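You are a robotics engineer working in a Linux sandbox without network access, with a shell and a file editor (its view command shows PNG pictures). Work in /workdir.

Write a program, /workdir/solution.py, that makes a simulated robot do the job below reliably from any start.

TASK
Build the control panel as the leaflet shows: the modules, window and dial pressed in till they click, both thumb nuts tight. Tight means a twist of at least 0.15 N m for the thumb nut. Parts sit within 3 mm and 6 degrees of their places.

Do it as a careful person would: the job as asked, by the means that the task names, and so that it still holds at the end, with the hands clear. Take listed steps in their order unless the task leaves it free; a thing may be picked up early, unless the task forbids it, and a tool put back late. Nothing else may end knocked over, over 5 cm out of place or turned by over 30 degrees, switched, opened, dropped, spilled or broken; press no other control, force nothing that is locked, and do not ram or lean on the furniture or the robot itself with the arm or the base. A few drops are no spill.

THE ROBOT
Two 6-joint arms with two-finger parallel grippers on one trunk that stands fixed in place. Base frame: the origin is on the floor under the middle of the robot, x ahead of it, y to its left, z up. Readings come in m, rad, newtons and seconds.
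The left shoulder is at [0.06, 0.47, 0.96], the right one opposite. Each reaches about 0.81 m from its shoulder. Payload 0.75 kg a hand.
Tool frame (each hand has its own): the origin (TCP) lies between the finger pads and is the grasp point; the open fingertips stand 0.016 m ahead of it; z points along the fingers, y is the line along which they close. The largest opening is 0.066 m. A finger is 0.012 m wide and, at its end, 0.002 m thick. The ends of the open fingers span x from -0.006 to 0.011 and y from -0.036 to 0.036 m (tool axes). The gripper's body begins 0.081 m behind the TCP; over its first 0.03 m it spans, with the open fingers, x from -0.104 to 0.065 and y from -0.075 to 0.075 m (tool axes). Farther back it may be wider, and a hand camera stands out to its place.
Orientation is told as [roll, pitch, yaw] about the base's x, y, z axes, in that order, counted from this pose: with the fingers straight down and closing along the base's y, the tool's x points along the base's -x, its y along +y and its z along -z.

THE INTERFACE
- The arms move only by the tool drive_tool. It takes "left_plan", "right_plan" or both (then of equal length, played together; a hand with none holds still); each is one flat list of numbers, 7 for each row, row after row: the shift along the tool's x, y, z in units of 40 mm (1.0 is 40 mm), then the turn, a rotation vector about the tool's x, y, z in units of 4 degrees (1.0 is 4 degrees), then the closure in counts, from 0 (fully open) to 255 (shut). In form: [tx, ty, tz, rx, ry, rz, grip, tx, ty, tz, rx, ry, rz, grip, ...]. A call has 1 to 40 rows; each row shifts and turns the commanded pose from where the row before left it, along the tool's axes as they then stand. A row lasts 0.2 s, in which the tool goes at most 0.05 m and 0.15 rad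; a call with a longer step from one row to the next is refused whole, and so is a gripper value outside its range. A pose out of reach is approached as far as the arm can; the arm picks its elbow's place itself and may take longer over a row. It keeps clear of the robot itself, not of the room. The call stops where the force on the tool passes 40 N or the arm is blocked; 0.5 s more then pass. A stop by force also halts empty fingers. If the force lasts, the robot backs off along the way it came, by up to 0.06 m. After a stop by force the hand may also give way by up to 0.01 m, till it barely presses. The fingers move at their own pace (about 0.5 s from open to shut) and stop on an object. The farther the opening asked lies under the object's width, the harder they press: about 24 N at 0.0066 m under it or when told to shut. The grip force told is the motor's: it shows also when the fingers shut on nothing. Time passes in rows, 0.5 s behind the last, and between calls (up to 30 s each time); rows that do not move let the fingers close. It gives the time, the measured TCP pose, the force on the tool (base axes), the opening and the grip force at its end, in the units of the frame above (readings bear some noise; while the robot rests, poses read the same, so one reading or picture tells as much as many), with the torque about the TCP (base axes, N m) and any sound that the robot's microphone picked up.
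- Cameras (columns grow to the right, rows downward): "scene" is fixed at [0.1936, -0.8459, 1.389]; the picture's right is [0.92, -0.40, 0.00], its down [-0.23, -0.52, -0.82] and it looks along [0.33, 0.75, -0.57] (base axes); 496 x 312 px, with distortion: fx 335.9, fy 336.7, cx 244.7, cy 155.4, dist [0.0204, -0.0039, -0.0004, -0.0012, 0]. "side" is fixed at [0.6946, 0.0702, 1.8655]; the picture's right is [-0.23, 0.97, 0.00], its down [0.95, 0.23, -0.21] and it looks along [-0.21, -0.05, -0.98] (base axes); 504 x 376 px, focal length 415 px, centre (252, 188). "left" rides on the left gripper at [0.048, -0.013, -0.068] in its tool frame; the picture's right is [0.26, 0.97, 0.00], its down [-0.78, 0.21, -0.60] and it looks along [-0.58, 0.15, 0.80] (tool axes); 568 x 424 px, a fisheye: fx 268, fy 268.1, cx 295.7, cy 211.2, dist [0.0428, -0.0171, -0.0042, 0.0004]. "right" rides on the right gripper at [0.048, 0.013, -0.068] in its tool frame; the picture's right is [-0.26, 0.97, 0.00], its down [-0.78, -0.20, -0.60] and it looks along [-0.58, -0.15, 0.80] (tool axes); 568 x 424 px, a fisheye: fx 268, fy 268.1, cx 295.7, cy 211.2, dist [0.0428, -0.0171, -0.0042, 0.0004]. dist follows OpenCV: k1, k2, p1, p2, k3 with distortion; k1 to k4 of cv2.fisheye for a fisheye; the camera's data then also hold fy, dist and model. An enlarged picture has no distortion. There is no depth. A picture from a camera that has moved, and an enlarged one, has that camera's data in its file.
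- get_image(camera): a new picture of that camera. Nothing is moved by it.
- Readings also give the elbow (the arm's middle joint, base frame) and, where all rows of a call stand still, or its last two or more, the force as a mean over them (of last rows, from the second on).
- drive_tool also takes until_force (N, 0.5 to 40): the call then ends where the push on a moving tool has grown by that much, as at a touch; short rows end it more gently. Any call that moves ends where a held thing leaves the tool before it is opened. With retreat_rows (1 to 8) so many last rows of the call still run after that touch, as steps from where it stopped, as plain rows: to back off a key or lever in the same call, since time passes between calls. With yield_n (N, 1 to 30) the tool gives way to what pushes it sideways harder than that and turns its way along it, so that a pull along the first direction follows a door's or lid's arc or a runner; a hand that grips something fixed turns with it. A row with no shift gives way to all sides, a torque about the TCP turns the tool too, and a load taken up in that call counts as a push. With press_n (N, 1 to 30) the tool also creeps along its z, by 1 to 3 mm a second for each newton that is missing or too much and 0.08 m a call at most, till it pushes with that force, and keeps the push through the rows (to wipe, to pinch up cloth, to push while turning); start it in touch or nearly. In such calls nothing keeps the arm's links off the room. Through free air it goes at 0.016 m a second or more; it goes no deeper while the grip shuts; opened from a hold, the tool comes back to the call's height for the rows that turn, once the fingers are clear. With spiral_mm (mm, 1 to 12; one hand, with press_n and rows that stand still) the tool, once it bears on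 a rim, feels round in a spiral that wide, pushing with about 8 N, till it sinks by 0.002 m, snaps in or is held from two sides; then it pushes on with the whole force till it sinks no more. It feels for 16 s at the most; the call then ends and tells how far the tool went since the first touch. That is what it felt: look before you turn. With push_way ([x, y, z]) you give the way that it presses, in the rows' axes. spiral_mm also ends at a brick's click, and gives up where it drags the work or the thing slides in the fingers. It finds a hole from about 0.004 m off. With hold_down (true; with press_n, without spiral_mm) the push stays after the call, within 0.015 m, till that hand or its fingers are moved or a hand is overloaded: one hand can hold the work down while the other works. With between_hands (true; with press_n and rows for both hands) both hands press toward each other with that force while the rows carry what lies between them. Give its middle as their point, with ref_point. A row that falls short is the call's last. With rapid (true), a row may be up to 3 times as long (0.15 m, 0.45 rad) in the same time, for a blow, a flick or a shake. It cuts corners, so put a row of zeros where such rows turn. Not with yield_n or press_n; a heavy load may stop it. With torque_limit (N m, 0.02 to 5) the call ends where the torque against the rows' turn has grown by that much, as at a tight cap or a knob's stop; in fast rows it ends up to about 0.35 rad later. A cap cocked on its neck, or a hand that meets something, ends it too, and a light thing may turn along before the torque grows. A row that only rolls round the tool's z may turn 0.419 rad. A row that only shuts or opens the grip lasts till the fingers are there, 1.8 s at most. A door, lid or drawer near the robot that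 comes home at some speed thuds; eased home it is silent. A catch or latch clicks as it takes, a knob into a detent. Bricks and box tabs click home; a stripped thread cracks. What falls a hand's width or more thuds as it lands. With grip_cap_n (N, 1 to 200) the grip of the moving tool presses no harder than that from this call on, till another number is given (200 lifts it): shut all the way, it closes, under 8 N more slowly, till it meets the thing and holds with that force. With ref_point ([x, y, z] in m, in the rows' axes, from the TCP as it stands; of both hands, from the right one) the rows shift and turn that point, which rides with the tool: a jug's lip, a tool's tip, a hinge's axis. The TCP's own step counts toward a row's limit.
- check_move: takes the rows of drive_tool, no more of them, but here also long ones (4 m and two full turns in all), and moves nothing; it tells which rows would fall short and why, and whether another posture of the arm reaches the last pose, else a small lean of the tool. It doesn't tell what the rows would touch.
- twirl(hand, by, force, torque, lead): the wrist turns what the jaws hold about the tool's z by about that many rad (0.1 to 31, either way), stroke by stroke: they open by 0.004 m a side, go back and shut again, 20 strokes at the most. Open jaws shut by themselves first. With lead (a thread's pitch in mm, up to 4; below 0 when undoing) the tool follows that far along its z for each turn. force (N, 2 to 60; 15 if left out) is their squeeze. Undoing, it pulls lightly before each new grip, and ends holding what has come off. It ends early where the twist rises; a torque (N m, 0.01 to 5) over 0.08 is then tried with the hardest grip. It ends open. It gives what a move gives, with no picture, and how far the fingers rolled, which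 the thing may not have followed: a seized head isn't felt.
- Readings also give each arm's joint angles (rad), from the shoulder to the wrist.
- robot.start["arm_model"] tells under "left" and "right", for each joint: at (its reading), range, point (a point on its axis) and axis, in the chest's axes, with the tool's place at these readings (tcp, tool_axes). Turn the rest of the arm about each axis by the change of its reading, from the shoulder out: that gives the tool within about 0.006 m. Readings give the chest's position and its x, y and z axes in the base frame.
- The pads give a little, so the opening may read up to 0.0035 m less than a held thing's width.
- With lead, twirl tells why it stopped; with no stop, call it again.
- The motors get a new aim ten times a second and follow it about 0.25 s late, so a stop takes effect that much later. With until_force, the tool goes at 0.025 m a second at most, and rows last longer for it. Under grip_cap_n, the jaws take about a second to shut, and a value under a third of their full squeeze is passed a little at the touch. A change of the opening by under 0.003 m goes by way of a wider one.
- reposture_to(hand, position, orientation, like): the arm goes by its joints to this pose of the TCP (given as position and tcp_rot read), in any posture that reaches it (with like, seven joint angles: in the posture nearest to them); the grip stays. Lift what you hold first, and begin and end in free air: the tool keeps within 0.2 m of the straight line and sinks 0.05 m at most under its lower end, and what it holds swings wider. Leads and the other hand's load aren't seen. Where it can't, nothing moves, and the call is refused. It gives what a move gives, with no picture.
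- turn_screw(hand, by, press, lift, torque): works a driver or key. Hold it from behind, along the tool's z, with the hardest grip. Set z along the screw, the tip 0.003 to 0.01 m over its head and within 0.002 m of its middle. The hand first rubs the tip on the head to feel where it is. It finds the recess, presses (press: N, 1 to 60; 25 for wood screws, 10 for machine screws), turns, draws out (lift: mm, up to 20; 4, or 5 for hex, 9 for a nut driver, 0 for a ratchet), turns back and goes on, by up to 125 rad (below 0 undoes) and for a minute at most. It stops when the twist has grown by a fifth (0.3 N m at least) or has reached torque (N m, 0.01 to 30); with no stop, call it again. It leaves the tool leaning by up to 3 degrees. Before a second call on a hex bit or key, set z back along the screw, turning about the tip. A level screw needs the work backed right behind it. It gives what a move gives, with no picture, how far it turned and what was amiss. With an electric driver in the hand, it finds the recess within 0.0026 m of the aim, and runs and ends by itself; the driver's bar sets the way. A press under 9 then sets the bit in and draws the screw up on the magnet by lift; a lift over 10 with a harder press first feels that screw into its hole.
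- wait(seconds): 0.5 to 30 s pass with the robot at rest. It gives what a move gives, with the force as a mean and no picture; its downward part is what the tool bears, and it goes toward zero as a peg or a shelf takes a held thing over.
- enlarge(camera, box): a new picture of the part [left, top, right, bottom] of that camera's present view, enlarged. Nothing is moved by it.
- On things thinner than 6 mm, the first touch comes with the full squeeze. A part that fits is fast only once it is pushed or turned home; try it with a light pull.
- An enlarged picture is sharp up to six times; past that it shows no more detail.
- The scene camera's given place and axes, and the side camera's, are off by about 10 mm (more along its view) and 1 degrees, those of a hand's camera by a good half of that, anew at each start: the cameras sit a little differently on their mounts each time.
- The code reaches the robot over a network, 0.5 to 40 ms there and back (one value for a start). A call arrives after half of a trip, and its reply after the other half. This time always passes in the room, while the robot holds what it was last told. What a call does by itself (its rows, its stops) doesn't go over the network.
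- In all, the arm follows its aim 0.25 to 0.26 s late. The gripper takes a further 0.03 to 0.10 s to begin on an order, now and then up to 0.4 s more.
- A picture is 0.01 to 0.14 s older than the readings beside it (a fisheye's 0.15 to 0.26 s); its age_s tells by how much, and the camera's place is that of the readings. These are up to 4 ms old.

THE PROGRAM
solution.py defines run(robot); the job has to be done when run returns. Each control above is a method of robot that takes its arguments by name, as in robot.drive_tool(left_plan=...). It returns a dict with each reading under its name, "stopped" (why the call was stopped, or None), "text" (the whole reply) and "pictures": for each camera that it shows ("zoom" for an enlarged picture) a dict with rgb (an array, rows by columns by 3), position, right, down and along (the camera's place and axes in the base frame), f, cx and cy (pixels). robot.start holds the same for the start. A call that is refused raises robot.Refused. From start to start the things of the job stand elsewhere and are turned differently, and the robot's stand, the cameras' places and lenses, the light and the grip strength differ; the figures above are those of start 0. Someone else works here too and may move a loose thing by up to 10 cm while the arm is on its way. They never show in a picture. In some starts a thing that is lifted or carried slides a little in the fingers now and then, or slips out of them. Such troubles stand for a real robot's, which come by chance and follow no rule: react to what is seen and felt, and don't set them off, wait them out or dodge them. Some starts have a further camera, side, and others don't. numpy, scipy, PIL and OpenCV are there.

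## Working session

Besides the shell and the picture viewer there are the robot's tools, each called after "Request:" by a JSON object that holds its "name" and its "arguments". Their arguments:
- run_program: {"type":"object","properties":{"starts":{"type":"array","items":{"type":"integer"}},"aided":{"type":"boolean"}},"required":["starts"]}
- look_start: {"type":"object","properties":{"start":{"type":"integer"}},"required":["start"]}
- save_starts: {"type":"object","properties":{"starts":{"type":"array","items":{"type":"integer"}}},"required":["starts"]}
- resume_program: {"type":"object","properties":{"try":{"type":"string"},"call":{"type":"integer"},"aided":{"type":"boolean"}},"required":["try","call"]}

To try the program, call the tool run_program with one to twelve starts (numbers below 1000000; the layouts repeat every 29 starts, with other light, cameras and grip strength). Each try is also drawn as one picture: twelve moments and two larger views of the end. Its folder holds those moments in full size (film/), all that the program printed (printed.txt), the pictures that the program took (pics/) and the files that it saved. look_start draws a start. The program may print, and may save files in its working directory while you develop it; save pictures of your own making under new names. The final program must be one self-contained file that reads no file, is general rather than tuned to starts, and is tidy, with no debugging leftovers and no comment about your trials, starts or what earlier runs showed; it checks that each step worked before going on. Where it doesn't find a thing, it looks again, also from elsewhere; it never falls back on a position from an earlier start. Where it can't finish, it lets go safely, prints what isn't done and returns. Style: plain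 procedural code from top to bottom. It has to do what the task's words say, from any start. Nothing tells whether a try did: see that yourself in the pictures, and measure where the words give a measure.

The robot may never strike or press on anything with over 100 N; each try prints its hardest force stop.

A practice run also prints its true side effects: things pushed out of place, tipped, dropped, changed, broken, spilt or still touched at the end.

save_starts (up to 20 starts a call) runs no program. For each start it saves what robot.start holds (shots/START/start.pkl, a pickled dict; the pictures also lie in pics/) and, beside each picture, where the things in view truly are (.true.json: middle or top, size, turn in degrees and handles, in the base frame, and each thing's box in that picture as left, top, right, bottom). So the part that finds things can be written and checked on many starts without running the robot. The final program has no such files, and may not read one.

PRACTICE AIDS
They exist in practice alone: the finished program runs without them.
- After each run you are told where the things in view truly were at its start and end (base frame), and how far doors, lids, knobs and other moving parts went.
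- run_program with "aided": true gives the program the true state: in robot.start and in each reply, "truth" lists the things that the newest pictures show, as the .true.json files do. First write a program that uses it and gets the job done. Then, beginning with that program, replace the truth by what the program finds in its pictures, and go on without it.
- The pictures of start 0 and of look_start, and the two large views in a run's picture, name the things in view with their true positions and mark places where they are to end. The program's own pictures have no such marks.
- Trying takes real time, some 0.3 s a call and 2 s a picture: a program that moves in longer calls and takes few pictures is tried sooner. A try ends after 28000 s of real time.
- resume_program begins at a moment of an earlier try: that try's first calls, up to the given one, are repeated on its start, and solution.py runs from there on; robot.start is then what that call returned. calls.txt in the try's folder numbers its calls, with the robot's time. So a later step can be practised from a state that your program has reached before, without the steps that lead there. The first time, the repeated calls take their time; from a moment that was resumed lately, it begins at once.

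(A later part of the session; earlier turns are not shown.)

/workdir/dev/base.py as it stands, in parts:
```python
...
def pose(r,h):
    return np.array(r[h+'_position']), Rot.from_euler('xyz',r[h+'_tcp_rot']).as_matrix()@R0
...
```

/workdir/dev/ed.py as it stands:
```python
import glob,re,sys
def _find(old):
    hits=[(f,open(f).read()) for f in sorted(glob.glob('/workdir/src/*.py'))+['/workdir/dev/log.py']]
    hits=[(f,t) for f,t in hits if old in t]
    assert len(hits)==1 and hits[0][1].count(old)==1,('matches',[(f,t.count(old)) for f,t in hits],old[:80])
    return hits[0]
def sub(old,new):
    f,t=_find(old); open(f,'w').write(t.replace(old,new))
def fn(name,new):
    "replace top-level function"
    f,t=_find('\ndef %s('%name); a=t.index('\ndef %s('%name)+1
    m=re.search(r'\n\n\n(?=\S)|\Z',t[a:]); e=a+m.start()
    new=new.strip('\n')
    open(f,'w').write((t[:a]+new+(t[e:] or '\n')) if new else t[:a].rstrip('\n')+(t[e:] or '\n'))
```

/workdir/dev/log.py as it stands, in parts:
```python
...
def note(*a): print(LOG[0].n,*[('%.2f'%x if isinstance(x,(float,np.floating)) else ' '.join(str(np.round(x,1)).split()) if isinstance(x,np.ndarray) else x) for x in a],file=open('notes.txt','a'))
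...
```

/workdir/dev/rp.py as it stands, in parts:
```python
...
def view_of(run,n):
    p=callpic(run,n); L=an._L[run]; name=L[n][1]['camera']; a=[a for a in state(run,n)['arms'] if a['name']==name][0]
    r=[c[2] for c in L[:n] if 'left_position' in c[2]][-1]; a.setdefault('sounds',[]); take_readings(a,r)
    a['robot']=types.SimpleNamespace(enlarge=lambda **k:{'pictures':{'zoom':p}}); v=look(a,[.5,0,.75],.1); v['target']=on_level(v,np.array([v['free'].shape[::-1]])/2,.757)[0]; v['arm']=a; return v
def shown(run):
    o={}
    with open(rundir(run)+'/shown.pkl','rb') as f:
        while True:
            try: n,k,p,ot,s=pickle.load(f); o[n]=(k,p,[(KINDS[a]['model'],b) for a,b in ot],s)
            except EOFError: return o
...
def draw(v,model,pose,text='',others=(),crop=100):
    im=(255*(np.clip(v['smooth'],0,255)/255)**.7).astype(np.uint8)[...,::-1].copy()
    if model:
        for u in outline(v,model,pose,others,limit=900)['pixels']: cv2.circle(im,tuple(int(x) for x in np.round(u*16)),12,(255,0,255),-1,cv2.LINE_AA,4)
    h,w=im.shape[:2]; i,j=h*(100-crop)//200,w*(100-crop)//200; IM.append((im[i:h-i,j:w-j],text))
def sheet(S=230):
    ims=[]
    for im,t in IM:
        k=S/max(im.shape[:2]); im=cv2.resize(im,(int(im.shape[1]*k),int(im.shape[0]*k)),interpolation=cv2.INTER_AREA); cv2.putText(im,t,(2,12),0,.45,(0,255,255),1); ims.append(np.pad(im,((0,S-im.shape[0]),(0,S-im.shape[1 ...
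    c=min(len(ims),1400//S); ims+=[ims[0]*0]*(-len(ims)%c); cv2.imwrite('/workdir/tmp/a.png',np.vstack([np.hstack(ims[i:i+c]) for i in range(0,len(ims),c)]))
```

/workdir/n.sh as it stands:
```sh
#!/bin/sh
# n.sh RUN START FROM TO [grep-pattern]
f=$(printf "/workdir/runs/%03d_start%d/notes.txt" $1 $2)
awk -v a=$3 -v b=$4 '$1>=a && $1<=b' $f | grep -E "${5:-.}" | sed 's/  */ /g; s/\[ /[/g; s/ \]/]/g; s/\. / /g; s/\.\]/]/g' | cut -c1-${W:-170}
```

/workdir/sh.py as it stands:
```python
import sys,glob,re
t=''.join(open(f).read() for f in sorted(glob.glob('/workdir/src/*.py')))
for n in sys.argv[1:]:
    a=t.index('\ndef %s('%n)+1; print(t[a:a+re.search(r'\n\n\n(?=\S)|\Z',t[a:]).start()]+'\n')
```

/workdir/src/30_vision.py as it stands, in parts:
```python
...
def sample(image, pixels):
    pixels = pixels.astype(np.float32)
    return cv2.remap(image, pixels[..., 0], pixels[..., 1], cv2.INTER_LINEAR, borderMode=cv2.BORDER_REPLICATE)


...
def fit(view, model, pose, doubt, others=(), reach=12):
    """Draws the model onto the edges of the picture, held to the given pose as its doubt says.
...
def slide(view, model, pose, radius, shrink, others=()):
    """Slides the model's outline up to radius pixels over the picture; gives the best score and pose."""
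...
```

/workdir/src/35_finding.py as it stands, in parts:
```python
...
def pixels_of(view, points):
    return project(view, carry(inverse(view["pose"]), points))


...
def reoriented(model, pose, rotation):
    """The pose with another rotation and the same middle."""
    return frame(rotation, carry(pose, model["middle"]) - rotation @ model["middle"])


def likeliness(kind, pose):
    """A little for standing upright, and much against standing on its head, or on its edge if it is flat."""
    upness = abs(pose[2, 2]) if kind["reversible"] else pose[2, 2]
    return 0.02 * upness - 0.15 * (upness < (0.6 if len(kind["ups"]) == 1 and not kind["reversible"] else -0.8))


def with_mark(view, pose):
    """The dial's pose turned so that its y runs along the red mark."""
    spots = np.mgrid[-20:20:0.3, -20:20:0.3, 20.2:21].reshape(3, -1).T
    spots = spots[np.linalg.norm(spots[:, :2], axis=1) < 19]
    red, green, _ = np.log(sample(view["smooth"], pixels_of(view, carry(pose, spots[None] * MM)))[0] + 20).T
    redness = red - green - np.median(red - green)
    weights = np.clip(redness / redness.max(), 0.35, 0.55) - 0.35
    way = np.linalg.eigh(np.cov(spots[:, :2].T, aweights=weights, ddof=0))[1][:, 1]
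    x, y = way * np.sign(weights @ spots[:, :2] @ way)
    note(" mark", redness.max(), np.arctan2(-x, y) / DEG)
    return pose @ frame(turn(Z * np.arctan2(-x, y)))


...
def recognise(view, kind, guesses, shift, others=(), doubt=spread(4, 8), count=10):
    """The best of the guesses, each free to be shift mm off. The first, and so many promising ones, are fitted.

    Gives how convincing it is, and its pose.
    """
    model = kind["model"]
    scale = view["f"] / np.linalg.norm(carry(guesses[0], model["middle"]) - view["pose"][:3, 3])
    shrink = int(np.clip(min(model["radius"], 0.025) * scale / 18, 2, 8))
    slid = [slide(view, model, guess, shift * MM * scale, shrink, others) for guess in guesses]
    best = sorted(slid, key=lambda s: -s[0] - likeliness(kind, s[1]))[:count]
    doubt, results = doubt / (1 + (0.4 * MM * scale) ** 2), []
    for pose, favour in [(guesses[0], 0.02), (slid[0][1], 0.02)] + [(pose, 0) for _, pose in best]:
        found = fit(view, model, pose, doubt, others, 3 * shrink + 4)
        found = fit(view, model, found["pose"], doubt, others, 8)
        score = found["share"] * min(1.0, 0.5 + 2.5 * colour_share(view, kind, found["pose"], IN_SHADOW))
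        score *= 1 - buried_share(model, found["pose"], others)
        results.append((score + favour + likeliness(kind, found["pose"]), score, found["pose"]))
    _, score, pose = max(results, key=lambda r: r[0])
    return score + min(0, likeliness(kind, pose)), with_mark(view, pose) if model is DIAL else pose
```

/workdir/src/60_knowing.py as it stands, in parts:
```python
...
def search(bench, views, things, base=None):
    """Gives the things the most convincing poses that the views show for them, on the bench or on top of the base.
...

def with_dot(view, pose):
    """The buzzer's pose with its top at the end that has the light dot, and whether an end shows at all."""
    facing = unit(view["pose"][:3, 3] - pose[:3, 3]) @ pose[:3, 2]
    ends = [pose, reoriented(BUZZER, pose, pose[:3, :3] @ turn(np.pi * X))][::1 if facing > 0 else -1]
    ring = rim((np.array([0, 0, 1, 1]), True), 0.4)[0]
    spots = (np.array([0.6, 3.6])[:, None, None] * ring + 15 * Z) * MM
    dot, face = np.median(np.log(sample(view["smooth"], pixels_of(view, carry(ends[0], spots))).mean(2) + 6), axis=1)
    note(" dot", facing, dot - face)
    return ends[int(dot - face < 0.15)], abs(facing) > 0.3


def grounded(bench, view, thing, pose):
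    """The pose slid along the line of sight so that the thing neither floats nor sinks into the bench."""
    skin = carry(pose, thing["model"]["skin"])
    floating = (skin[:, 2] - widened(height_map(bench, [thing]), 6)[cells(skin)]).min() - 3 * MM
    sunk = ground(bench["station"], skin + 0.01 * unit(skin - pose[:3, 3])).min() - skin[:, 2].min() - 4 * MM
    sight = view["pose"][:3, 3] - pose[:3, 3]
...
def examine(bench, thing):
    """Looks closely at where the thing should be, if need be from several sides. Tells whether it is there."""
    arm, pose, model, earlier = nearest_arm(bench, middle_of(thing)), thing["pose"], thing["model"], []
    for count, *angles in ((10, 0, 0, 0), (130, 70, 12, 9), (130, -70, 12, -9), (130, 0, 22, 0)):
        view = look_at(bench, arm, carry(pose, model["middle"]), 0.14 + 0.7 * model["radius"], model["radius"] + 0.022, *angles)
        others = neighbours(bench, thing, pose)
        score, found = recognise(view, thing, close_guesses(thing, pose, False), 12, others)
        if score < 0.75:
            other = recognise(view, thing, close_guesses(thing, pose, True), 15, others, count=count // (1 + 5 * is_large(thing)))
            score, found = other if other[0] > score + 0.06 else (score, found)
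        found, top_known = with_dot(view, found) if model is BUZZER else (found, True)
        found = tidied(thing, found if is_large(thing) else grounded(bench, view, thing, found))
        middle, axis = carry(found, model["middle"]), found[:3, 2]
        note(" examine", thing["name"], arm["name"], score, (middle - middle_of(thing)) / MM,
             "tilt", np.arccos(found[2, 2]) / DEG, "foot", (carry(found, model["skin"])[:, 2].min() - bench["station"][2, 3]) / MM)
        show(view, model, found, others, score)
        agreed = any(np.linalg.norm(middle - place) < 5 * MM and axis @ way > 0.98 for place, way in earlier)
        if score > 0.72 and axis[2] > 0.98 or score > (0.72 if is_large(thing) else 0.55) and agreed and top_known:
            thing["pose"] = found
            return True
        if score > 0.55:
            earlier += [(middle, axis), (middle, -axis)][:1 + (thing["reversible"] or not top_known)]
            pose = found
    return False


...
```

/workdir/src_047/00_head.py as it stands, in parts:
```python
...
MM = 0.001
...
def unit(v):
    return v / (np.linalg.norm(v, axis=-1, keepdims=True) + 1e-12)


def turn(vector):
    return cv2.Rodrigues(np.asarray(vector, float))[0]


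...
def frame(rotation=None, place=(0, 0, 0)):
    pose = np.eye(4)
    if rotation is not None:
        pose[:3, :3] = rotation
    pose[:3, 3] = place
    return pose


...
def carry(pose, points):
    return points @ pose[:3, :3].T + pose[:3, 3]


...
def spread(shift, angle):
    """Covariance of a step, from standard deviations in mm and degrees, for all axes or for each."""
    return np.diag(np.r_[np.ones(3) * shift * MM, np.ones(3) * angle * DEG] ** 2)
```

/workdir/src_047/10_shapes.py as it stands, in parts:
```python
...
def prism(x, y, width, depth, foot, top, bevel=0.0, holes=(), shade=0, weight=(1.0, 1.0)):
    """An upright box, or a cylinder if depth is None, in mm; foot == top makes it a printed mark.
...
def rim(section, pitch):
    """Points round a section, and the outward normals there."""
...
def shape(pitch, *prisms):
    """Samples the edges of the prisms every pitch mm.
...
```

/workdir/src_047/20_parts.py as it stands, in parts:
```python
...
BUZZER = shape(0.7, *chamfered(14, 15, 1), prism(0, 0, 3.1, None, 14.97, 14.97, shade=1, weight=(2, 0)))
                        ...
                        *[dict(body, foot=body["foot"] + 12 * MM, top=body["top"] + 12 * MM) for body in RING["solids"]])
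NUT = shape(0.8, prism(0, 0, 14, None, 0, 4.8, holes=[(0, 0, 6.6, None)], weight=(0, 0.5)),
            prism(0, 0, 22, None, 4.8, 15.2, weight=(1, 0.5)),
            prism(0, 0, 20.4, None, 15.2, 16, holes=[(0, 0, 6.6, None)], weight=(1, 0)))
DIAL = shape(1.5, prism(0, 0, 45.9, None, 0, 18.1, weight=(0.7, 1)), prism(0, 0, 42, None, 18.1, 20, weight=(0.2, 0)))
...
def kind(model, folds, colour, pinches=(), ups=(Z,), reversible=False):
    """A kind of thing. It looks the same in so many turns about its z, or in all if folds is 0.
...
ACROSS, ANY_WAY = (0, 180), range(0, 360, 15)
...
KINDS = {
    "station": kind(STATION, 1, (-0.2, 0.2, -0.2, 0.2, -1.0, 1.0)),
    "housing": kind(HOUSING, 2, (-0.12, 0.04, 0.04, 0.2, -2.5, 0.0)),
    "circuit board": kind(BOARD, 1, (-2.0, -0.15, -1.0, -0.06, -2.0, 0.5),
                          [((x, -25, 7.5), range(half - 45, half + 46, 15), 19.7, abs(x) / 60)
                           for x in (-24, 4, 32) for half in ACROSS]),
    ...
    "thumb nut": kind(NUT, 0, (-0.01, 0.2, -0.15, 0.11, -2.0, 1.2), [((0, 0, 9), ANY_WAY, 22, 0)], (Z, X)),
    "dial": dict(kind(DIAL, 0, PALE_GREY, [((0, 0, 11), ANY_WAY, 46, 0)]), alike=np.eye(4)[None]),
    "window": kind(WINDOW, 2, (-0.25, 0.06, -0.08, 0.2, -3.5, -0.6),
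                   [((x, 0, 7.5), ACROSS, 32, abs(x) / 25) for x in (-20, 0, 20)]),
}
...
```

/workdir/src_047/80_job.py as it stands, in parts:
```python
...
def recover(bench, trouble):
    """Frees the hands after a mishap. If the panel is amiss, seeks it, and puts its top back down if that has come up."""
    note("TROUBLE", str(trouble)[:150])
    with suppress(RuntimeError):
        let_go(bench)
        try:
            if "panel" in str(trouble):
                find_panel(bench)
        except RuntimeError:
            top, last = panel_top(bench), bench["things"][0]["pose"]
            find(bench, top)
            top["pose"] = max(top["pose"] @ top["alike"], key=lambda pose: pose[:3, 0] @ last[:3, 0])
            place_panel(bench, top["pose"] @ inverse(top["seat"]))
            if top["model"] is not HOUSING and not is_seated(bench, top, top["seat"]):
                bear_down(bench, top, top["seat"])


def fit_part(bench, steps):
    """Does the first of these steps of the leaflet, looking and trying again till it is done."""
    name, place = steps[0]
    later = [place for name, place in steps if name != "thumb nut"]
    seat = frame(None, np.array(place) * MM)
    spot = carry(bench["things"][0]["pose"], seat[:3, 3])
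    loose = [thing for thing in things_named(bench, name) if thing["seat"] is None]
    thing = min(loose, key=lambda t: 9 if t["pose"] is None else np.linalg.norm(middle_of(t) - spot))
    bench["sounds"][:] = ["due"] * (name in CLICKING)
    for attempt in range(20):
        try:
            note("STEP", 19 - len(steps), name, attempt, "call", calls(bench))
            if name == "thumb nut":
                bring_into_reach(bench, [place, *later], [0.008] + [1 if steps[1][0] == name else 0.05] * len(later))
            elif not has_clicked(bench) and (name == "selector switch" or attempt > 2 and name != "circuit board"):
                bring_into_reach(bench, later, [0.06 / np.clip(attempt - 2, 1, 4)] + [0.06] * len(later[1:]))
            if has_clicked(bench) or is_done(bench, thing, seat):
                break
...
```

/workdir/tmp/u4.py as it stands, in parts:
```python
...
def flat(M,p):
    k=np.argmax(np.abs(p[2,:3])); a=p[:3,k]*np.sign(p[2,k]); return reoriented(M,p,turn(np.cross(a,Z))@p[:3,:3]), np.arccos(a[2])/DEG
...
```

View /workdir/tmp/a.png

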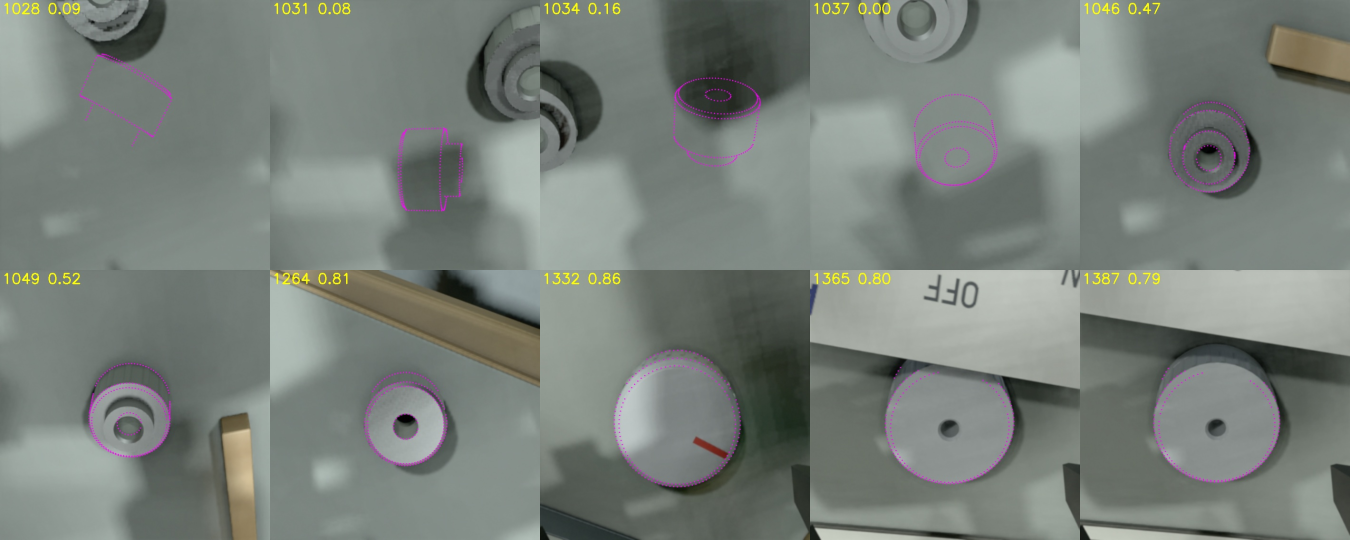

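```bash
cd /workdir; F='STEP|TROUBLE|X |search|plan|seated|gap|examine.* 0\.[6-9]. \['; echo 317; W=95 ./n.sh 49 317 859 960 "$F" | head -24; echo 317f;  W=95 ./n.sh 49 317 1320 1802 "STEP|TROUBLE|X |slid" | head -34; echo 317n;  W=95 ./n.sh 49 317 1802 2100 "STEP|TROUBLE|X |slid" | head -20; echo 309;  W=95 ./n.sh 49 309 1334 1600 "$F" | head -24;
```

```text
317
859 seated? [-0.2 -0.3 0.6] [0.2 0.3 4.2]
859 STEP 12 red button 0 call 859 t=1325 cpu=257
863 examine red button left 0.93 [0 0.3 0.5] tilt 0.71 foot 0.93
863 plan left 3.09 lean 0.71 width 14.00 stretch 497.49
868 gap 12.40 14.00
873 X DROP red button [383.1 -8.6 823.7] gap 0.00
873 TROUBLE X the held thing left the tool
874 STEP 12 red button 1 call 874 t=1347 cpu=258
892 search red button 1.89 [445.5 123.8 755.4]
895 examine red button left 0.88 [0.4 0.2 0.1] tilt 90.82 foot -1.19
898 examine red button left 0.79 [-0.1 0.4 -0.1] tilt 88.90 foot -1.45
898 plan left 28.65 lean 45.61 width 14.00 stretch 414.98
909 gap 0.10 14.00
912 TROUBLE the fingers missed the red button
913 STEP 12 red button 2 call 913 t=1413 cpu=273
916 examine red button left 0.71 [11.4 -5 -2.2] tilt 91.12 foot -1.21
919 examine red button left 0.66 [11.9 -4.3 -3.1] tilt 88.24 foot -2.25
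919 plan left 21.86 lean 35.86 width 14.00 stretch 553.56
926 gap 16.00 14.00
930 TROUBLE the red button has slipped out of the fingers
932 STEP 12 red button 3 call 932 t=1452 cpu=279
317f
1320 STEP 14 fascia 0 call 1320 t=2049 cpu=412
1334 X DROP fascia [363.1 -32.5 818.7] gap 0.10
1334 TROUBLE X the held thing left the tool
1335 STEP 14 fascia 1 call 1335 t=2070 cpu=413
1372 STEP 14 fascia 2 call 1372 t=2131 cpu=426
1411 STEP 14 fascia 3 call 1411 t=2192 cpu=429
1443 TROUBLE stopped in row 7 (left hand): the held thing left the tool; the commanded pose is 
1444 STEP 14 fascia 4 call 1444 t=2248 cpu=432
1461 TROUBLE the fingers missed the fascia
1461 STEP 14 fascia 5 call 1461 t=2282 cpu=437
1474 TROUBLE stopped in row 4 (left hand): the held thing left the tool; the commanded pose is 
1477 STEP 14 fascia 6 call 1477 t=2309 cpu=440
1492 TROUBLE the fingers missed the fascia
1492 STEP 14 fascia 7 call 1492 t=2335 cpu=443
1506 TROUBLE the fingers missed the fascia
1506 STEP 14 fascia 8 call 1506 t=2361 cpu=445
1520 TROUBLE the fingers missed the fascia
1520 STEP 14 fascia 9 call 1520 t=2383 cpu=448
1543 STEP 14 fascia 10 call 1543 t=2417 cpu=451
1569 STEP 14 fascia 11 call 1569 t=2450 cpu=454
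1588 STEP 14 fascia 12 call 1588 t=2475 cpu=456
1622 STEP 14 fascia 13 call 1622 t=2528 cpu=459
1625 STEP 15 thumb nut 0 call 1625 t=2533 cpu=460
1644 STEP 15 thumb nut 1 call 1644 t=2558 cpu=461
1669 STEP 15 thumb nut 2 call 1669 t=2589 cpu=462
1802 STEP 16 thumb nut 0 call 1802 t=2745 cpu=466
317n
1802 STEP 16 thumb nut 0 call 1802 t=2745 cpu=466
1813 X DROP thumb nut [397.4 -397.4 804.9] gap 0.00
1813 TROUBLE X the held thing left the tool
1814 STEP 16 thumb nut 1 call 1814 t=2762 cpu=467
1833 STEP 16 thumb nut 2 call 1833 t=2787 cpu=469
1860 STEP 16 thumb nut 3 call 1860 t=2823 cpu=471
1876 TROUBLE stopped in row 1 (left hand): the held thing left the tool; the commanded pose is 
1876 STEP 16 thumb nut 4 call 1876 t=2844 cpu=473
1900 TROUBLE stopped in row 3 (left hand): the held thing left the tool; the commanded pose is 
1900 STEP 16 thumb nut 5 call 1900 t=2877 cpu=478
1930 TROUBLE stopped in row 3 (left hand): the held thing left the tool; the commanded pose is 
1930 STEP 16 thumb nut 6 call 1930 t=2918 cpu=482
1930 slide panel left 5.36 0.14 [0 72 0] [1.3 71.9 0 -0 -0 -0.6]
1954 slid panel [-19.7 44 -0] [6.8 35.1 -0.3 0 0.1 0.8]
2026 TROUBLE stopped in row 3 (left hand): the held thing left the tool; the commanded pose is 
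2026 STEP 16 thumb nut 7 call 2026 t=3032 cpu=485
2058 TROUBLE stopped in row 3 (left hand): the held thing left the tool; the commanded pose is 
2058 STEP 16 thumb nut 8 call 2058 t=3078 cpu=492
2058 slide panel left 3.50 0.14 [-15 36 0] [-8 35.8 0 0 0 -2.9]
2061 X LOST thumb nut out of time
309
1334 STEP 18 window 0 call 1334 t=2003 cpu=377
1337 examine window right 0.90 [0.3 -0.3 0.5] tilt 0.92 foot 0.28
1337 plan right 0.24 lean 5.20 width 32.00 stretch 575.08
1344 gap 30.90 32.00
1349 X DROP window [540.4 -209.6 839.4] gap 0.00
1349 TROUBLE X the held thing left the tool
1350 STEP 18 window 1 call 1350 t=2024 cpu=378
1356 examine window right 0.76 [11.5 -4.9 30.5] tilt 73.12 foot 31.51
1362 examine window right 0.77 [-4.1 -16.6 -5.5] tilt 1.39 foot 22.44
1363 seated? [-2.9 -2.4 -6.5] [1 0.8 0.8]
1363 plan right 7.55 lean 1.39 width 32.00 stretch 532.25
1366 TROUBLE the window isn't where it was
1366 STEP 18 window 2 call 1366 t=2100 cpu=433
1375 examine window right 0.68 [3.9 2.4 -2.1] tilt 0.87 foot 20.60
1378 examine window right 0.74 [-3.1 -1.3 31.4] tilt 46.01 foot 28.94
1384 search window 2.15 [591.9 -284.4 755.5]
1387 examine window right 0.90 [-0.3 0.2 0.2] tilt 2.56 foot -0.07
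1387 plan right 52.60 lean 4.95 width 32.00 stretch 579.53
1393 TROUBLE something is in the way
1394 STEP 18 window 3 call 1394 t=2191 cpu=483
1397 examine window right 0.77 [0.5 -0.6 -0.6] tilt 4.35 foot -0.69
1397 plan right 53.76 lean 4.35 width 32.00 stretch 580.15
1405 TROUBLE something is in the way
1406 STEP 18 window 4 call 1406 t=2211 cpu=485
```

```bash
cd /workdir; F='STEP|TROUBLE|plan|gap|examine.* 0\.[6-9]. \[|set down|seat cost'; W=85 ./n.sh 49 317 932 1162 "$F" | head -42; python3 v.py 49 317 S270 895 926 1450 1480 1622 1863 1900 s309 1362 1387 s300 1480; cat src/45_planning.py | sed -n '/^def danger_zones/,$p'
```

```text
932 STEP 12 red button 3 call 932 t=1452 cpu=279
1081 examine red button left 0.79 [2.5 10.6 -5.8] tilt 76.39 foot 2.72
1084 examine red button left 0.77 [3.5 10.1 -11.5] tilt 75.00 foot -3.25
1087 examine red button left 0.87 [4.5 9.7 -13.1] tilt 89.12 foot -1.78
1090 examine red button left 0.88 [4.3 10.4 -12.3] tilt 87.35 foot -1.38
1090 plan left 21.45 lean 54.42 width 14.00 stretch 492.36
1103 gap 12.30 14.00
1105 seat cost 1000.00 detour 4.96
1110 set down [2 -3.5 0.1 -0.6 -0.3 0.1]
1113 STEP 12 red button 4 call 1113 t=1761 cpu=366
1117 TROUBLE the housing isn't where it was
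1117 STEP 12 red button 5 call 1117 t=1773 cpu=366
1120 TROUBLE the housing isn't where it was
1120 STEP 12 red button 6 call 1120 t=1776 cpu=367
1123 TROUBLE the housing isn't where it was
1123 STEP 12 red button 7 call 1123 t=1779 cpu=368
1126 TROUBLE the housing isn't where it was
1126 STEP 12 red button 8 call 1126 t=1782 cpu=369
1129 TROUBLE the housing isn't where it was
1129 STEP 12 red button 9 call 1129 t=1785 cpu=370
1132 TROUBLE the housing isn't where it was
1132 STEP 12 red button 10 call 1132 t=1788 cpu=371
1135 TROUBLE the housing isn't where it was
1135 STEP 12 red button 11 call 1135 t=1791 cpu=371
1138 TROUBLE the housing isn't where it was
1138 STEP 12 red button 12 call 1138 t=1794 cpu=372
1141 TROUBLE the housing isn't where it was
1141 STEP 12 red button 13 call 1141 t=1797 cpu=373
1144 TROUBLE the housing isn't where it was
1144 STEP 12 red button 14 call 1144 t=1800 cpu=374
1147 TROUBLE the housing isn't where it was
1147 STEP 12 red button 15 call 1147 t=1803 cpu=375
1150 TROUBLE the housing isn't where it was
1150 STEP 12 red button 16 call 1150 t=1806 cpu=375
1153 TROUBLE the housing isn't where it was
1153 STEP 12 red button 17 call 1153 t=1809 cpu=376
1156 TROUBLE the housing isn't where it was
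1156 STEP 12 red button 18 call 1156 t=1812 cpu=377
1159 TROUBLE the housing isn't where it was
1159 STEP 12 red button 19 call 1159 t=1815 cpu=378
1162 TROUBLE the housing isn't where it was
1162 STEP 13 light ring 0 call 1162 t=1818 cpu=379
def danger_zones(heights):
    """Maps to keep above, each with the cost of a millimetre below it."""
    return [(heights, 2.0), (widened(heights, 3), 0.35), (widened(heights, 7.5), 0.08)]


def crowding(zones, tool, gap):
    """The cost of the hand's nearness to other things."""
    points = carry(tool, hand_points(gap))
    points[-len(PALM):, 2] -= 5 * MM
    index = cells(points)
    return sum(cost * np.clip((heights[index] - points[:, 2]).max() / MM, 0, 6 + 10 * cost) for heights, cost in zones)


# ---------------------------------------------------------------- planning grips and stopovers

STOPOVER_COST = 2.5
HOPELESS = 1e3


def strain(arm, tools, shifts=np.zeros(3)):
    """The cost of holding the tool at each of these poses, moved by the shifts."""
    side, along = tools[..., :3, 0], tools[..., :3, 2]
    wrist = tools[..., :3, 3] - TOOL_LENGTH * along - arm["shoulder"] + shifts
    span = np.hypot(wrist[..., 0], wrist[..., 1])
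    length = np.hypot(span, wrist[..., 2])
    rise, crook = np.arctan2(wrist[..., 2], span), np.arccos(np.minimum(length / ARM_LENGTH, 1))
    forearm = wrist * (np.cos(rise - crook) / span)[..., None]
    forearm[..., 2] = np.sin(rise - crook)
    bend = np.arccos((forearm * along).sum(-1).clip(-1, 1)) / DEG
    roll = np.abs(np.arctan2((forearm * tools[..., :3, 1]).sum(-1), -(forearm * side).sum(-1))) / DEG
    lean = np.arccos((-along[..., 2]).clip(-1, 1)) / DEG
    excess = ((length - 0.574) / 0.012, (0.26 - span) / 0.025, (18 - (rise + crook) / DEG) / 3, (35 - bend) / 10,
              (bend - 105) / 7, (roll - 135) / 10, np.minimum(0.19 - wrist[..., 0], -0.02 - wrist[..., 2]) / 0.015,
              (0.16 - np.linalg.norm(from_rack(arm, tools, shifts), axis=-1)) / 0.01)
    return (lean / 25) ** 2 + (roll / 220) ** 2 + sum(np.maximum(e, 0) ** 4 for e in excess)


def grips_of(thing):
    """All ways to grip a thing: the tool's poses in its frame, and the widths and drawbacks."""
    tools, details = [], []
    for middle, yaws, width, drawback in thing["pinches"]:
        for yaw in yaws:
            for pitch in np.arange(-180, 180, 10 if len(yaws) > 2 else 5):
                rotation = turn(Z * yaw * DEG) @ turn(Y * pitch * DEG) @ TOOL_DOWN
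                tools.append(frame(rotation, np.array(middle) * MM - rotation @ PAD))
                details.append((width * MM, drawback))
    return np.array(tools), *np.transpose(details)


def stopovers(bench, thing, heights):
    """Where the thing could be put down: for each of some poses, the shifts that give room, and their costs."""
    model, station = thing["model"], bench["station"]
    large = model["radius"] > 0.1
    x, y = np.mgrid[-0.4:0.41:0.03, -0.2:0.09:0.03].reshape(2, -1)
    spots = np.vstack([carry(station, np.c_[x, y, 0 * x]), thing["origin"][:3, 3]])
    floor, heights = bench["fixtures"] if large else ground(station, MAP_SPOTS), heights.copy()
    for pose in bench["lane"]:
        stamp(heights, LANE, pose)
    free = (heights < floor + MM) & (heights < station[2, 3] + 0.012) & (large | (floor > station[2, 3] - MM))
    room = cv2.distanceTransform(free.astype(np.uint8), cv2.DIST_L2, 3) * CELL
    upright = thing["origin"][2, 2] > 0.7
    result = []
    for up in [Z] if upright else [Z, X, -X, Y, -Y][:5 if thing["folds"] == 1 else 4 if thing["folds"] else 2]:
        for yaw in np.arange(0, 1 if up[2] and len(thing["alike"]) >= 24 else 360, 15) * DEG + yaw_of(thing["origin"]):
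            pose = resting(model, turn(Z * yaw) @ upward(up), np.zeros(2), 0)
            low, high = model["corners"][[0, -1]]
            body = np.stack(np.meshgrid(*map(np.linspace, low, high, (model["size"] / 0.009).astype(int) + 2)), -1)
            index = cells(spots[:, None] + carry(pose, body.reshape(-1, 3)))
            margins = room[index].min(1)
            shifts = np.c_[spots[:, :2], floor[index].max(1)]
            costs = ((0.008 if large else 0.016) / (margins + 1e-4)) ** 2
            costs += 3 * (floor[index] < station[2, 3] - MM).mean(1) + 2 * (model["size"] @ np.abs(up) > 0.04)
            if (costs < 4).any():
                result.append((pose, shifts[costs < 4], costs[costs < 4]))
    return result


def opening(width, play):
    return min(width + 2 * play * MM, FULL_GAP)


def seating_costs(arm, thing, goals, grips, widths, zones):
    """For each grip the cost of bringing the thing to the handiest of the goals, and which one that is."""
    tools = goals[:, None] @ grips
    costs = 1.5 * strain(arm, tools)
    for i, j in np.argwhere(costs < 15):
        costs[i, j] += crowding(zones, shifted(tools[i, j], 2.5 * MM * Z), opening(widths[j], 2))
        if ENTRY[thing["name"]] < 5:
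            costs[i, j] += 2 * crowding(zones[:1], shifted(tools[i, j], 0.5 * MM * Z), widths[j])
    return np.where(costs < 15, costs, HOPELESS).min(0), costs.argmin(0)


def plan_route(bench, thing, goals):
    """The cheapest way to get the thing to a goal, by way of stopovers where one grip can't do it.

    Gives the first grip, and the stopovers with what it costs to go on from each.
    """
    arms, heights = bench["arms"], height_map(bench, [thing])
    zones = danger_zones(heights)
    grips, widths, drawbacks = grips_of(thing)
    some_goals = goals if len(goals) < 24 else goals[:1]
    onward = np.array([seating_costs(arm, thing, some_goals, grips, widths, zones)[0] for arm in arms]) + drawbacks
    stops = []
    for pose, shifts, costs in stopovers(bench, thing, heights):
        tools = pose @ grips
        usable = np.flatnonzero((tools[:, 2, :3] @ PALM.T).min(1) + tools[:, 2, 3] > 3 * MM)
        holding = np.array([strain(arm, tools[usable], shifts[:, None]) for arm in arms])
        if len(usable):
            stops.append({"pose": pose, "shifts": shifts, "costs": costs, "usable": usable, "holding": holding})
    for _ in range(4):
        for stop in stops:
            usable, holding = stop["usable"], stop["holding"]
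            stop["onward"] = (holding + onward[:, None, usable]).min((0, 2)) + stop["costs"] + STOPOVER_COST
            through = (holding + stop["onward"][:, None]).min(1) + drawbacks[usable]
            onward[:, usable] = np.minimum(onward[:, usable], through)
    return best_grip(bench, thing, onward, danger_zones(height_map(bench)) if is_large(thing) else zones), stops


def best_grip(bench, thing, onward, zones):
    """The cheapest grip on the thing as it lies. Where need be the hand is canted, and the thing gives way."""
    grips, widths, _ = grips_of(thing)
    cants = np.arange(-30, 31, 7.5)
    tools = thing["pose"] @ grips[:, None] @ np.array([pivoted(X * cant * DEG) for cant in cants])
    costs = np.array([strain(arm, tools) for arm in bench["arms"]]) + onward[..., None] + np.abs(cants) / 5
    best = {"cost": HOPELESS}
    for k, i, j in np.transpose(np.unravel_index(np.argsort(costs, axis=None)[:1500], costs.shape)):
        if costs[k, i, j] > best["cost"]:
            break
        failures = sum(np.exp(-np.sum((tools[i, j, :3, :3] - tried) ** 2) / 0.3) for tried in thing["failed"])
        for play, drawback in ((8, 0), (4.5, 0.5)):
            gap = opening(widths[i], play)
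            for rise in (0, 2):
                tool = shifted(tools[i, j], rise * MM * Z)
                cost = costs[k, i, j] + 2 * failures + drawback + rise / 3 + crowding(zones, tool, gap)
                if cost < best["cost"]:
                    best = {"cost": cost, "arm": bench["arms"][k], "reach": inverse(thing["pose"]) @ tool,
                            "grip": grips[i], "width": widths[i], "gap": gap}
    return best


def best_stopover(bench, hold):
    """The cheapest stopover for the thing in the hand: its cost and the thing's pose there."""
    thing, options = hold["thing"], []
    for stop in hold["stops"]:
        poses = stop["pose"] @ thing["alike"]
        costs = strain(hold["arm"], poses @ hold["grip"], stop["shifts"][:, None]) + stop["onward"][:, None]
        options += [(costs[i, j], shifted(poses[j], stop["shifts"][i])) for i, j in enumerate(costs.argmin(1))]
    zones, gap = danger_zones(height_map(bench, [thing])), opening(hold["width"], 5)
    options = [(cost + crowding(zones, pose @ hold["grip"], gap), pose)
               for cost, pose in sorted(options, key=lambda o: o[0])[:300]]
    return min(options, key=lambda o: o[0], default=(HOPELESS, thing["origin"]))[ WARN:0@0.006] global loadsave.cpp:1063 imwrite_ Unsupported depth image for selected encoder is fallbacked to CV_8U.
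```

View /workdir/tmp/a.png

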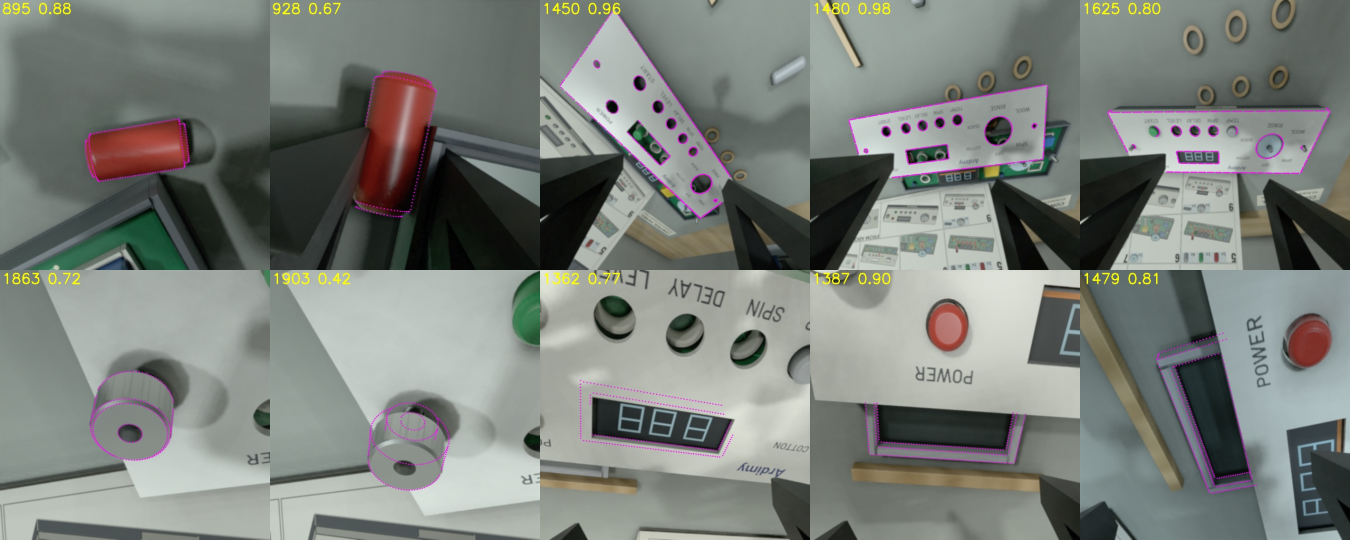

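```bash
cd /workdir/dev; python3 - <<'E'
from ed import *
sub('''            if "panel" in str(trouble):''','''            if re.search("panel|housing", str(trouble)):''')
sub('''    for attempt in range(20):''','''    for attempt in range(30):''')
sub('''                   [((x, 0, 7.5), ACROSS, 32, abs(x) / 25) for x in (-20, 0, 20)]),''','''                   [((x, y, 7.5), ACROSS, width, drawback + abs(x) / 25)
                    for x in (-20, 0, 20) for y, width, drawback in ((0, 32, 0), (-13.75, 4.5, 5), (13.75, 4.5, 5))]),''')
E
cd ..; grep -c "no way to grip the window" runs/0{32,35,38,39,45}_*/notes.txt | grep -v ':0'; cat > tmp/n1.py <<'E'
import sys; sys.path.insert(0,'/workdir/dev')
from rp import *
K=KINDS['thumb nut']
def both(v,p,ot,model):
    out=[]
    for R in (np.eye(3),turn(np.pi*X)):
        g=reoriented(model,p,R); best=(0,g)
        for dz in (0,):
            scale=v['f']/np.linalg.norm(g[:3,3]-v['pose'][:3,3]); d=spread(4,8)/(1+(.4*MM*scale)**2)
            for q in (g,slide(v,model,g,6*MM*scale,4,ot)[1]):
                f=fit(v,model,fit(v,model,q,d,ot,16)['pose'],d,ot,8); best=max(best,(f['share'],f['pose']),key=lambda b:b[0])
        out.append(best)
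    return out
NEW=shape(0.8, prism(0, 0, 14, None, 0, 4.8, holes=[(0, 0, 6.6, None)], weight=(0, 0.5)),
            prism(0, 0, 22, None, 4.8, 15.2, weight=(1, 0.5)),
            prism(0, 0, 20.4, None, 15.2, 16, holes=[(0, 0, 6.6, None)], weight=(1, 0)))
if __name__=='__main__':
  run=(49,306); S=shown(run)
  for n in (1046,1049,1052,1055):
    k,p,ot,s=S[n]; v=view_of(run,n); r=both(v,p,ot,NEW); print(n,round(r[0][0],2),round(r[1][0],2)); draw(v,NEW,r[1][1],str(n),crop=45)
  sheet(350)
E
python3 tmp/n1.py
```

```text
runs/032_start72/notes.txt:9
1046 0.43 0.64
1049 0.52 0.65
1052 0.48 0.59
1055 0.42 0.65
```

View /workdir/tmp/a.png

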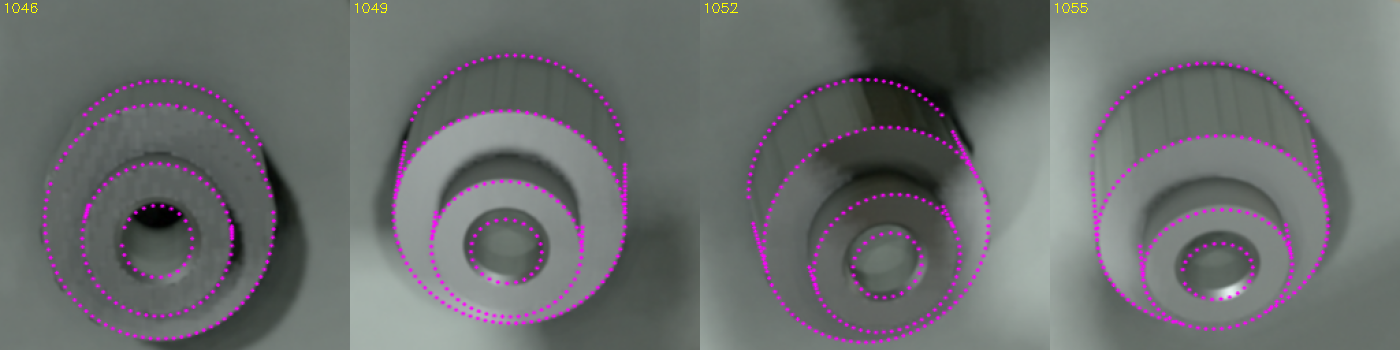

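```bash
cd /workdir; cat > tmp/n2.py <<'E'
import sys; sys.path.insert(0,'/workdir/tmp')
from n1 import *
def mk(h,w): return shape(0.8, prism(0, 0, 14, None, 0, 4.8, holes=[(0, 0, h, None)], weight=(w, 0.5)), *NUT['solids'][1:])
run=(49,306); S=shown(run); V={n:view_of(run,n) for n in (1046,1049,1052,1055)}
for h,w in((7.7,0),(8,0),(8.2,0),(8,.5)):
    print(h,w,[round(both(v,S[n][1],S[n][2],mk(h,w))[1][0],2) for n,v in V.items()])
M=mk(8,.5); R=[]
for d in sorted(glob.glob('/workdir/runs/04[59]_*'))+sorted(glob.glob('/workdir/runs/038_*')):
    run=(int(d.split('/')[-1][:3]),int(d.split('start')[1]))
    ns=[int(l.split()[0]) for l in open(d+'/notes.txt') if 'examine thumb' in l and float(l.split()[5])>.6][:4]
    if not ns: continue
    S=shown(run)
    for n in ns:
        k,p,ot,s=S[n]
        if p[2,2]>.95: r=both(view_of(run,n),p,ot,M); R.append((r[0][0]-r[1][0],r[0][0],r[0][0]-s,*run,n))
    an._L.pop(run,None)
np.set_printoptions(precision=2); R=np.array(sorted(R)); print(len(R),R[:6],np.median(R[:,:3],0))
E
python3 tmp/n2.py
```

```text
7.7 0 [np.float64(0.68), np.float64(0.67), np.float64(0.62), np.float64(0.66)]
8 0 [np.float64(0.67), np.float64(0.67), np.float64(0.61), np.float64(0.7)]
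8.2 0 [np.float64(0.68), np.float64(0.67), np.float64(0.6), np.float64(0.73)]
8 0.5 [np.float64(0.65), np.float64(0.65), np.float64(0.59), np.float64(0.67)]
133 [[   0.23    0.78    0.01   38.    145.    936.  ]
 [   0.23    0.78    0.     45.    232.   1121.  ]
 [   0.24    0.67   -0.     38.    147.   1111.  ]
 [   0.25    0.64    0.     45.    243.    939.  ]
 [   0.26    0.61   -0.01   49.    302.    983.  ]
 [   0.26    0.78   -0.     38.    170.    802.  ]] [0.4 0.8 0. ]
```

```bash
cd /workdir; grep -h " mark " runs/0{35,38,39,45}_*/notes.txt | awk '{printf "%.1f\n",$3}' | sort -n | uniq -c | awk '{printf "%s:%s ",$2,$1}'; echo; grep -A1 -E " mark 0\.[0-5]" runs/0{35,38,39,45}_*/notes.txt | grep -v -e mark -e '^--' | sed 's/runs.//; s/.notes.txt//' | cut -c1-60 | head -20; cd dev; python3 - <<'E'
from ed import *
sub('''NUT = shape(0.8, prism(0, 0, 14, None, 0, 4.8, holes=[(0, 0, 6.6, None)]''','''NUT = shape(0.8, prism(0, 0, 14, None, 0, 4.8, holes=[(0, 0, 8.1, None)]''')
sub('''    """A little for standing upright, and much against standing on its head, or on its edge if it is flat."""
    upness = abs(pose[2, 2]) if kind["reversible"] else pose[2, 2]
''','''    """A little for standing upright, and much against standing on its head, or on its edge if it is flat.

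    The nut's outline tells by itself which way up it is.
    """
    upness = abs(pose[2, 2]) if kind["reversible"] or kind["model"] is NUT else pose[2, 2]
''')
sub('''[((0, 0, 11), ANY_WAY, 46, 0)]), alike''','''[((0, 0, 11), ANY_WAY, 46, 0)], (Z, X)), alike''')
sub('''    """The dial's pose turned so that its y runs along the red mark."""''','''    """The dial's pose turned so that its y runs along the red mark, and whether that shows."""''')
sub('''    weights = np.clip(redness / redness.max()''','''    if redness.max() < 0.25:
        return pose, False
    weights = np.clip(redness / redness.max()''')
sub('''    return pose @ frame(turn(Z * np.arctan2(-x, y)))''','''    return pose @ frame(turn(Z * np.arctan2(-x, y))), True''')
sub('''with_mark(view, pose) if model is DIAL else pose''','''with_mark(view, pose)[0] if model is DIAL else pose''')
fn('with_dot','''def with_dot(view, pose):
    """The buzzer's pose, and whether its light dot shows."""
    ring = rim((np.array([0, 0, 1, 1]), True), 0.4)[0]
    spots = (np.array([0.6, 3.6])[:, None, None] * ring + 15 * Z) * MM
    dot, face = np.median(np.log(sample(view["smooth"], pixels_of(view, carry(pose, spots))).mean(2) + 6), axis=1)
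    note(" dot", dot - face)
    return pose, dot - face > 0.15


def with_top(view, model, pose):
    """The dial's or buzzer's pose with its top at the end that is marked, and whether an end shows at all."""
    facing = unit(view["pose"][:3, 3] - pose[:3, 3]) @ pose[:3, 2]
    near, far = [pose, reoriented(model, pose, pose[:3, :3] @ turn(np.pi * X))][::1 if facing > 0 else -1]
    near, marked = with_mark(view, near) if model is DIAL else with_dot(view, near)
    return near if marked else far, abs(facing) > 0.3
''')
sub('''with_dot(view, found) if model is BUZZER else (found, True)''','''with_top(view, model, found) if model is BUZZER or model is DIAL else (found, True)''')
sub('''[:5 if thing["folds"] == 1 else 4''','''[:5 if len(thing["alike"]) == 1 else 4''')
E
cd ..; grep -n "with_mark\|with_dot" src/*
```

```text
0.0:6 0.1:9 0.2:10 0.3:7 0.4:3 0.5:7 0.6:28 0.7:32 0.8:60 0.9:198 1.0:368 1.1:87 1.2:9 
035_start122-1153  hold 0.84 [ 0.2 -0.1 -0.2 0. 0.9 0.1]
035_start122-1173  hold 0.81 [ 0. 0.1 0.2 -0.1 0.1 -0.2]
035_start123-1217  hold 0.75 [ 0. 0.1 0.2 0. 0.1 -0.1]
035_start128-1200  hover 0.82 [ 0.6 -0.1 -0.5 -1.2 0.8 1. ]
035_start128-1205  hold 0.82 [ 0.4 -0. -1.6 -0. 1.9 0.6]
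035_start134-1263  hold 0.86 [ 0. 0. 0.1 -0. 0.1 -0.1]
035_start135-1113  hold 0.76 [ 0. -0. 0.2 -0. 0. -0.2]
035_start139-1508  hold 0.80 [-0.1 -0. 0.2 -0. -0. -0. ]
038_start158-1322  hover 0.77 [ 0.1 0.3 0. -1. 1.7 0.5]
038_start159-1479  hold 0.81 [-1.8 0.1 -1.8 0.4 0.4 0.9]
038_start166-1254  hold 0.89 [-0.1 0. -0.1 -0. -0.5 -0.3]
038_start166-1288  hold 0.86 [ 0.1 -0. -0. 0.1 -0. 0.6]
038_start170-1231  hold 0.83 [ 0. 0. 0.2 0. 0.1 -0.2]
039_start202-1214  hold 0.83 [ 1.1 -0.1 -0.6 0.1 4.8 -0.1]
039_start202-1225  hover 0.23 [ 2. -9.9 12.4 -5.4 -0.7 68.4]
039_start202-1228  examine dial left 0.21 [-8.1 6. -5.3] til
039_start202-1231  examine dial left 0.28 [ 9.2 11.1 12.7] t
039_start202-1237  examine dial left 0.44 [ 6.9 15. 7.3] til
039_start202-1246  examine dial left 0.57 [ 2.4 -1.4 2.8] ti
039_start202-1252  examine dial left 0.60 [ 0.9 -9.2 4. ] ti
src/35_finding.py:189:def with_mark(view, pose):
src/35_finding.py:229:    return score + min(0, likeliness(kind, pose)), with_mark(view, pose)[0] if model is DIAL else pose
src/60_knowing.py:199:def with_dot(view, pose):
src/60_knowing.py:212:    near, marked = with_mark(view, near) if model is DIAL else with_dot(view, near)
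```

```bash
cd /workdir; for f in runs/0{35,38,39,45,49}_*/notes.txt; do awk -v f=$f '/ mark /{m=$3;next} m!=""{s=($2=="examine")?$5:$3; if(m<0.5&&s>0.7&&f!~/302/) printf "%s %s %s m=%s s=%s; ",substr(f,6,12),$1,$2,m,s; m=""}' $f; done; echo; awk '/ mark /{if($1>1360)printf "%s ",$3}' runs/049_start302/notes.txt | cut -c1-400; python3 sh.py pivoted
```

```text
035_start128 1200 hover m=0.48 s=0.82; 035_start128 1205 hold m=0.34 s=0.82; 038_start159 1479 hold m=0.44 s=0.81; 038_start166 1254 hold m=0.46 s=0.89; 045_start243 1305 hold m=0.44 s=0.79; 045_start256 1311 hold m=0.36 s=0.90; 
0.01 0.02 0.02 0.09 0.01 0.03 0.10 0.10 0.02 0.01 0.01 0.05 0.02 0.09 0.09 0.09 0.01 0.02 0.09 0.07 0.01 0.01 0.02 0.08 0.10 0.07 0.08 0.08 0.08 0.10 0.10 0.03 0.06 0.07 0.06 0.06 0.01 0.01 0.02 0.09 0.10 0.10 0.02 0.02 0.07 0.07 0.02 0.02 0.02 0.02 0.04 0.07 0.07 0.07 0.02 0.02 0.02 0.04 0.04 0.04 0.04 0.03 0.04 0.04 0.03 0.03 0.07 0.04 0.04 0.04 0.04 0.09 0.05 0.05 0.03 0.03 0.03 0.09 0.09 0.09 
def pivoted(vector):
    """A turn about the point between the pads, in the tool's frame."""
    return frame(turn(vector), PAD - turn(vector) @ PAD)
```

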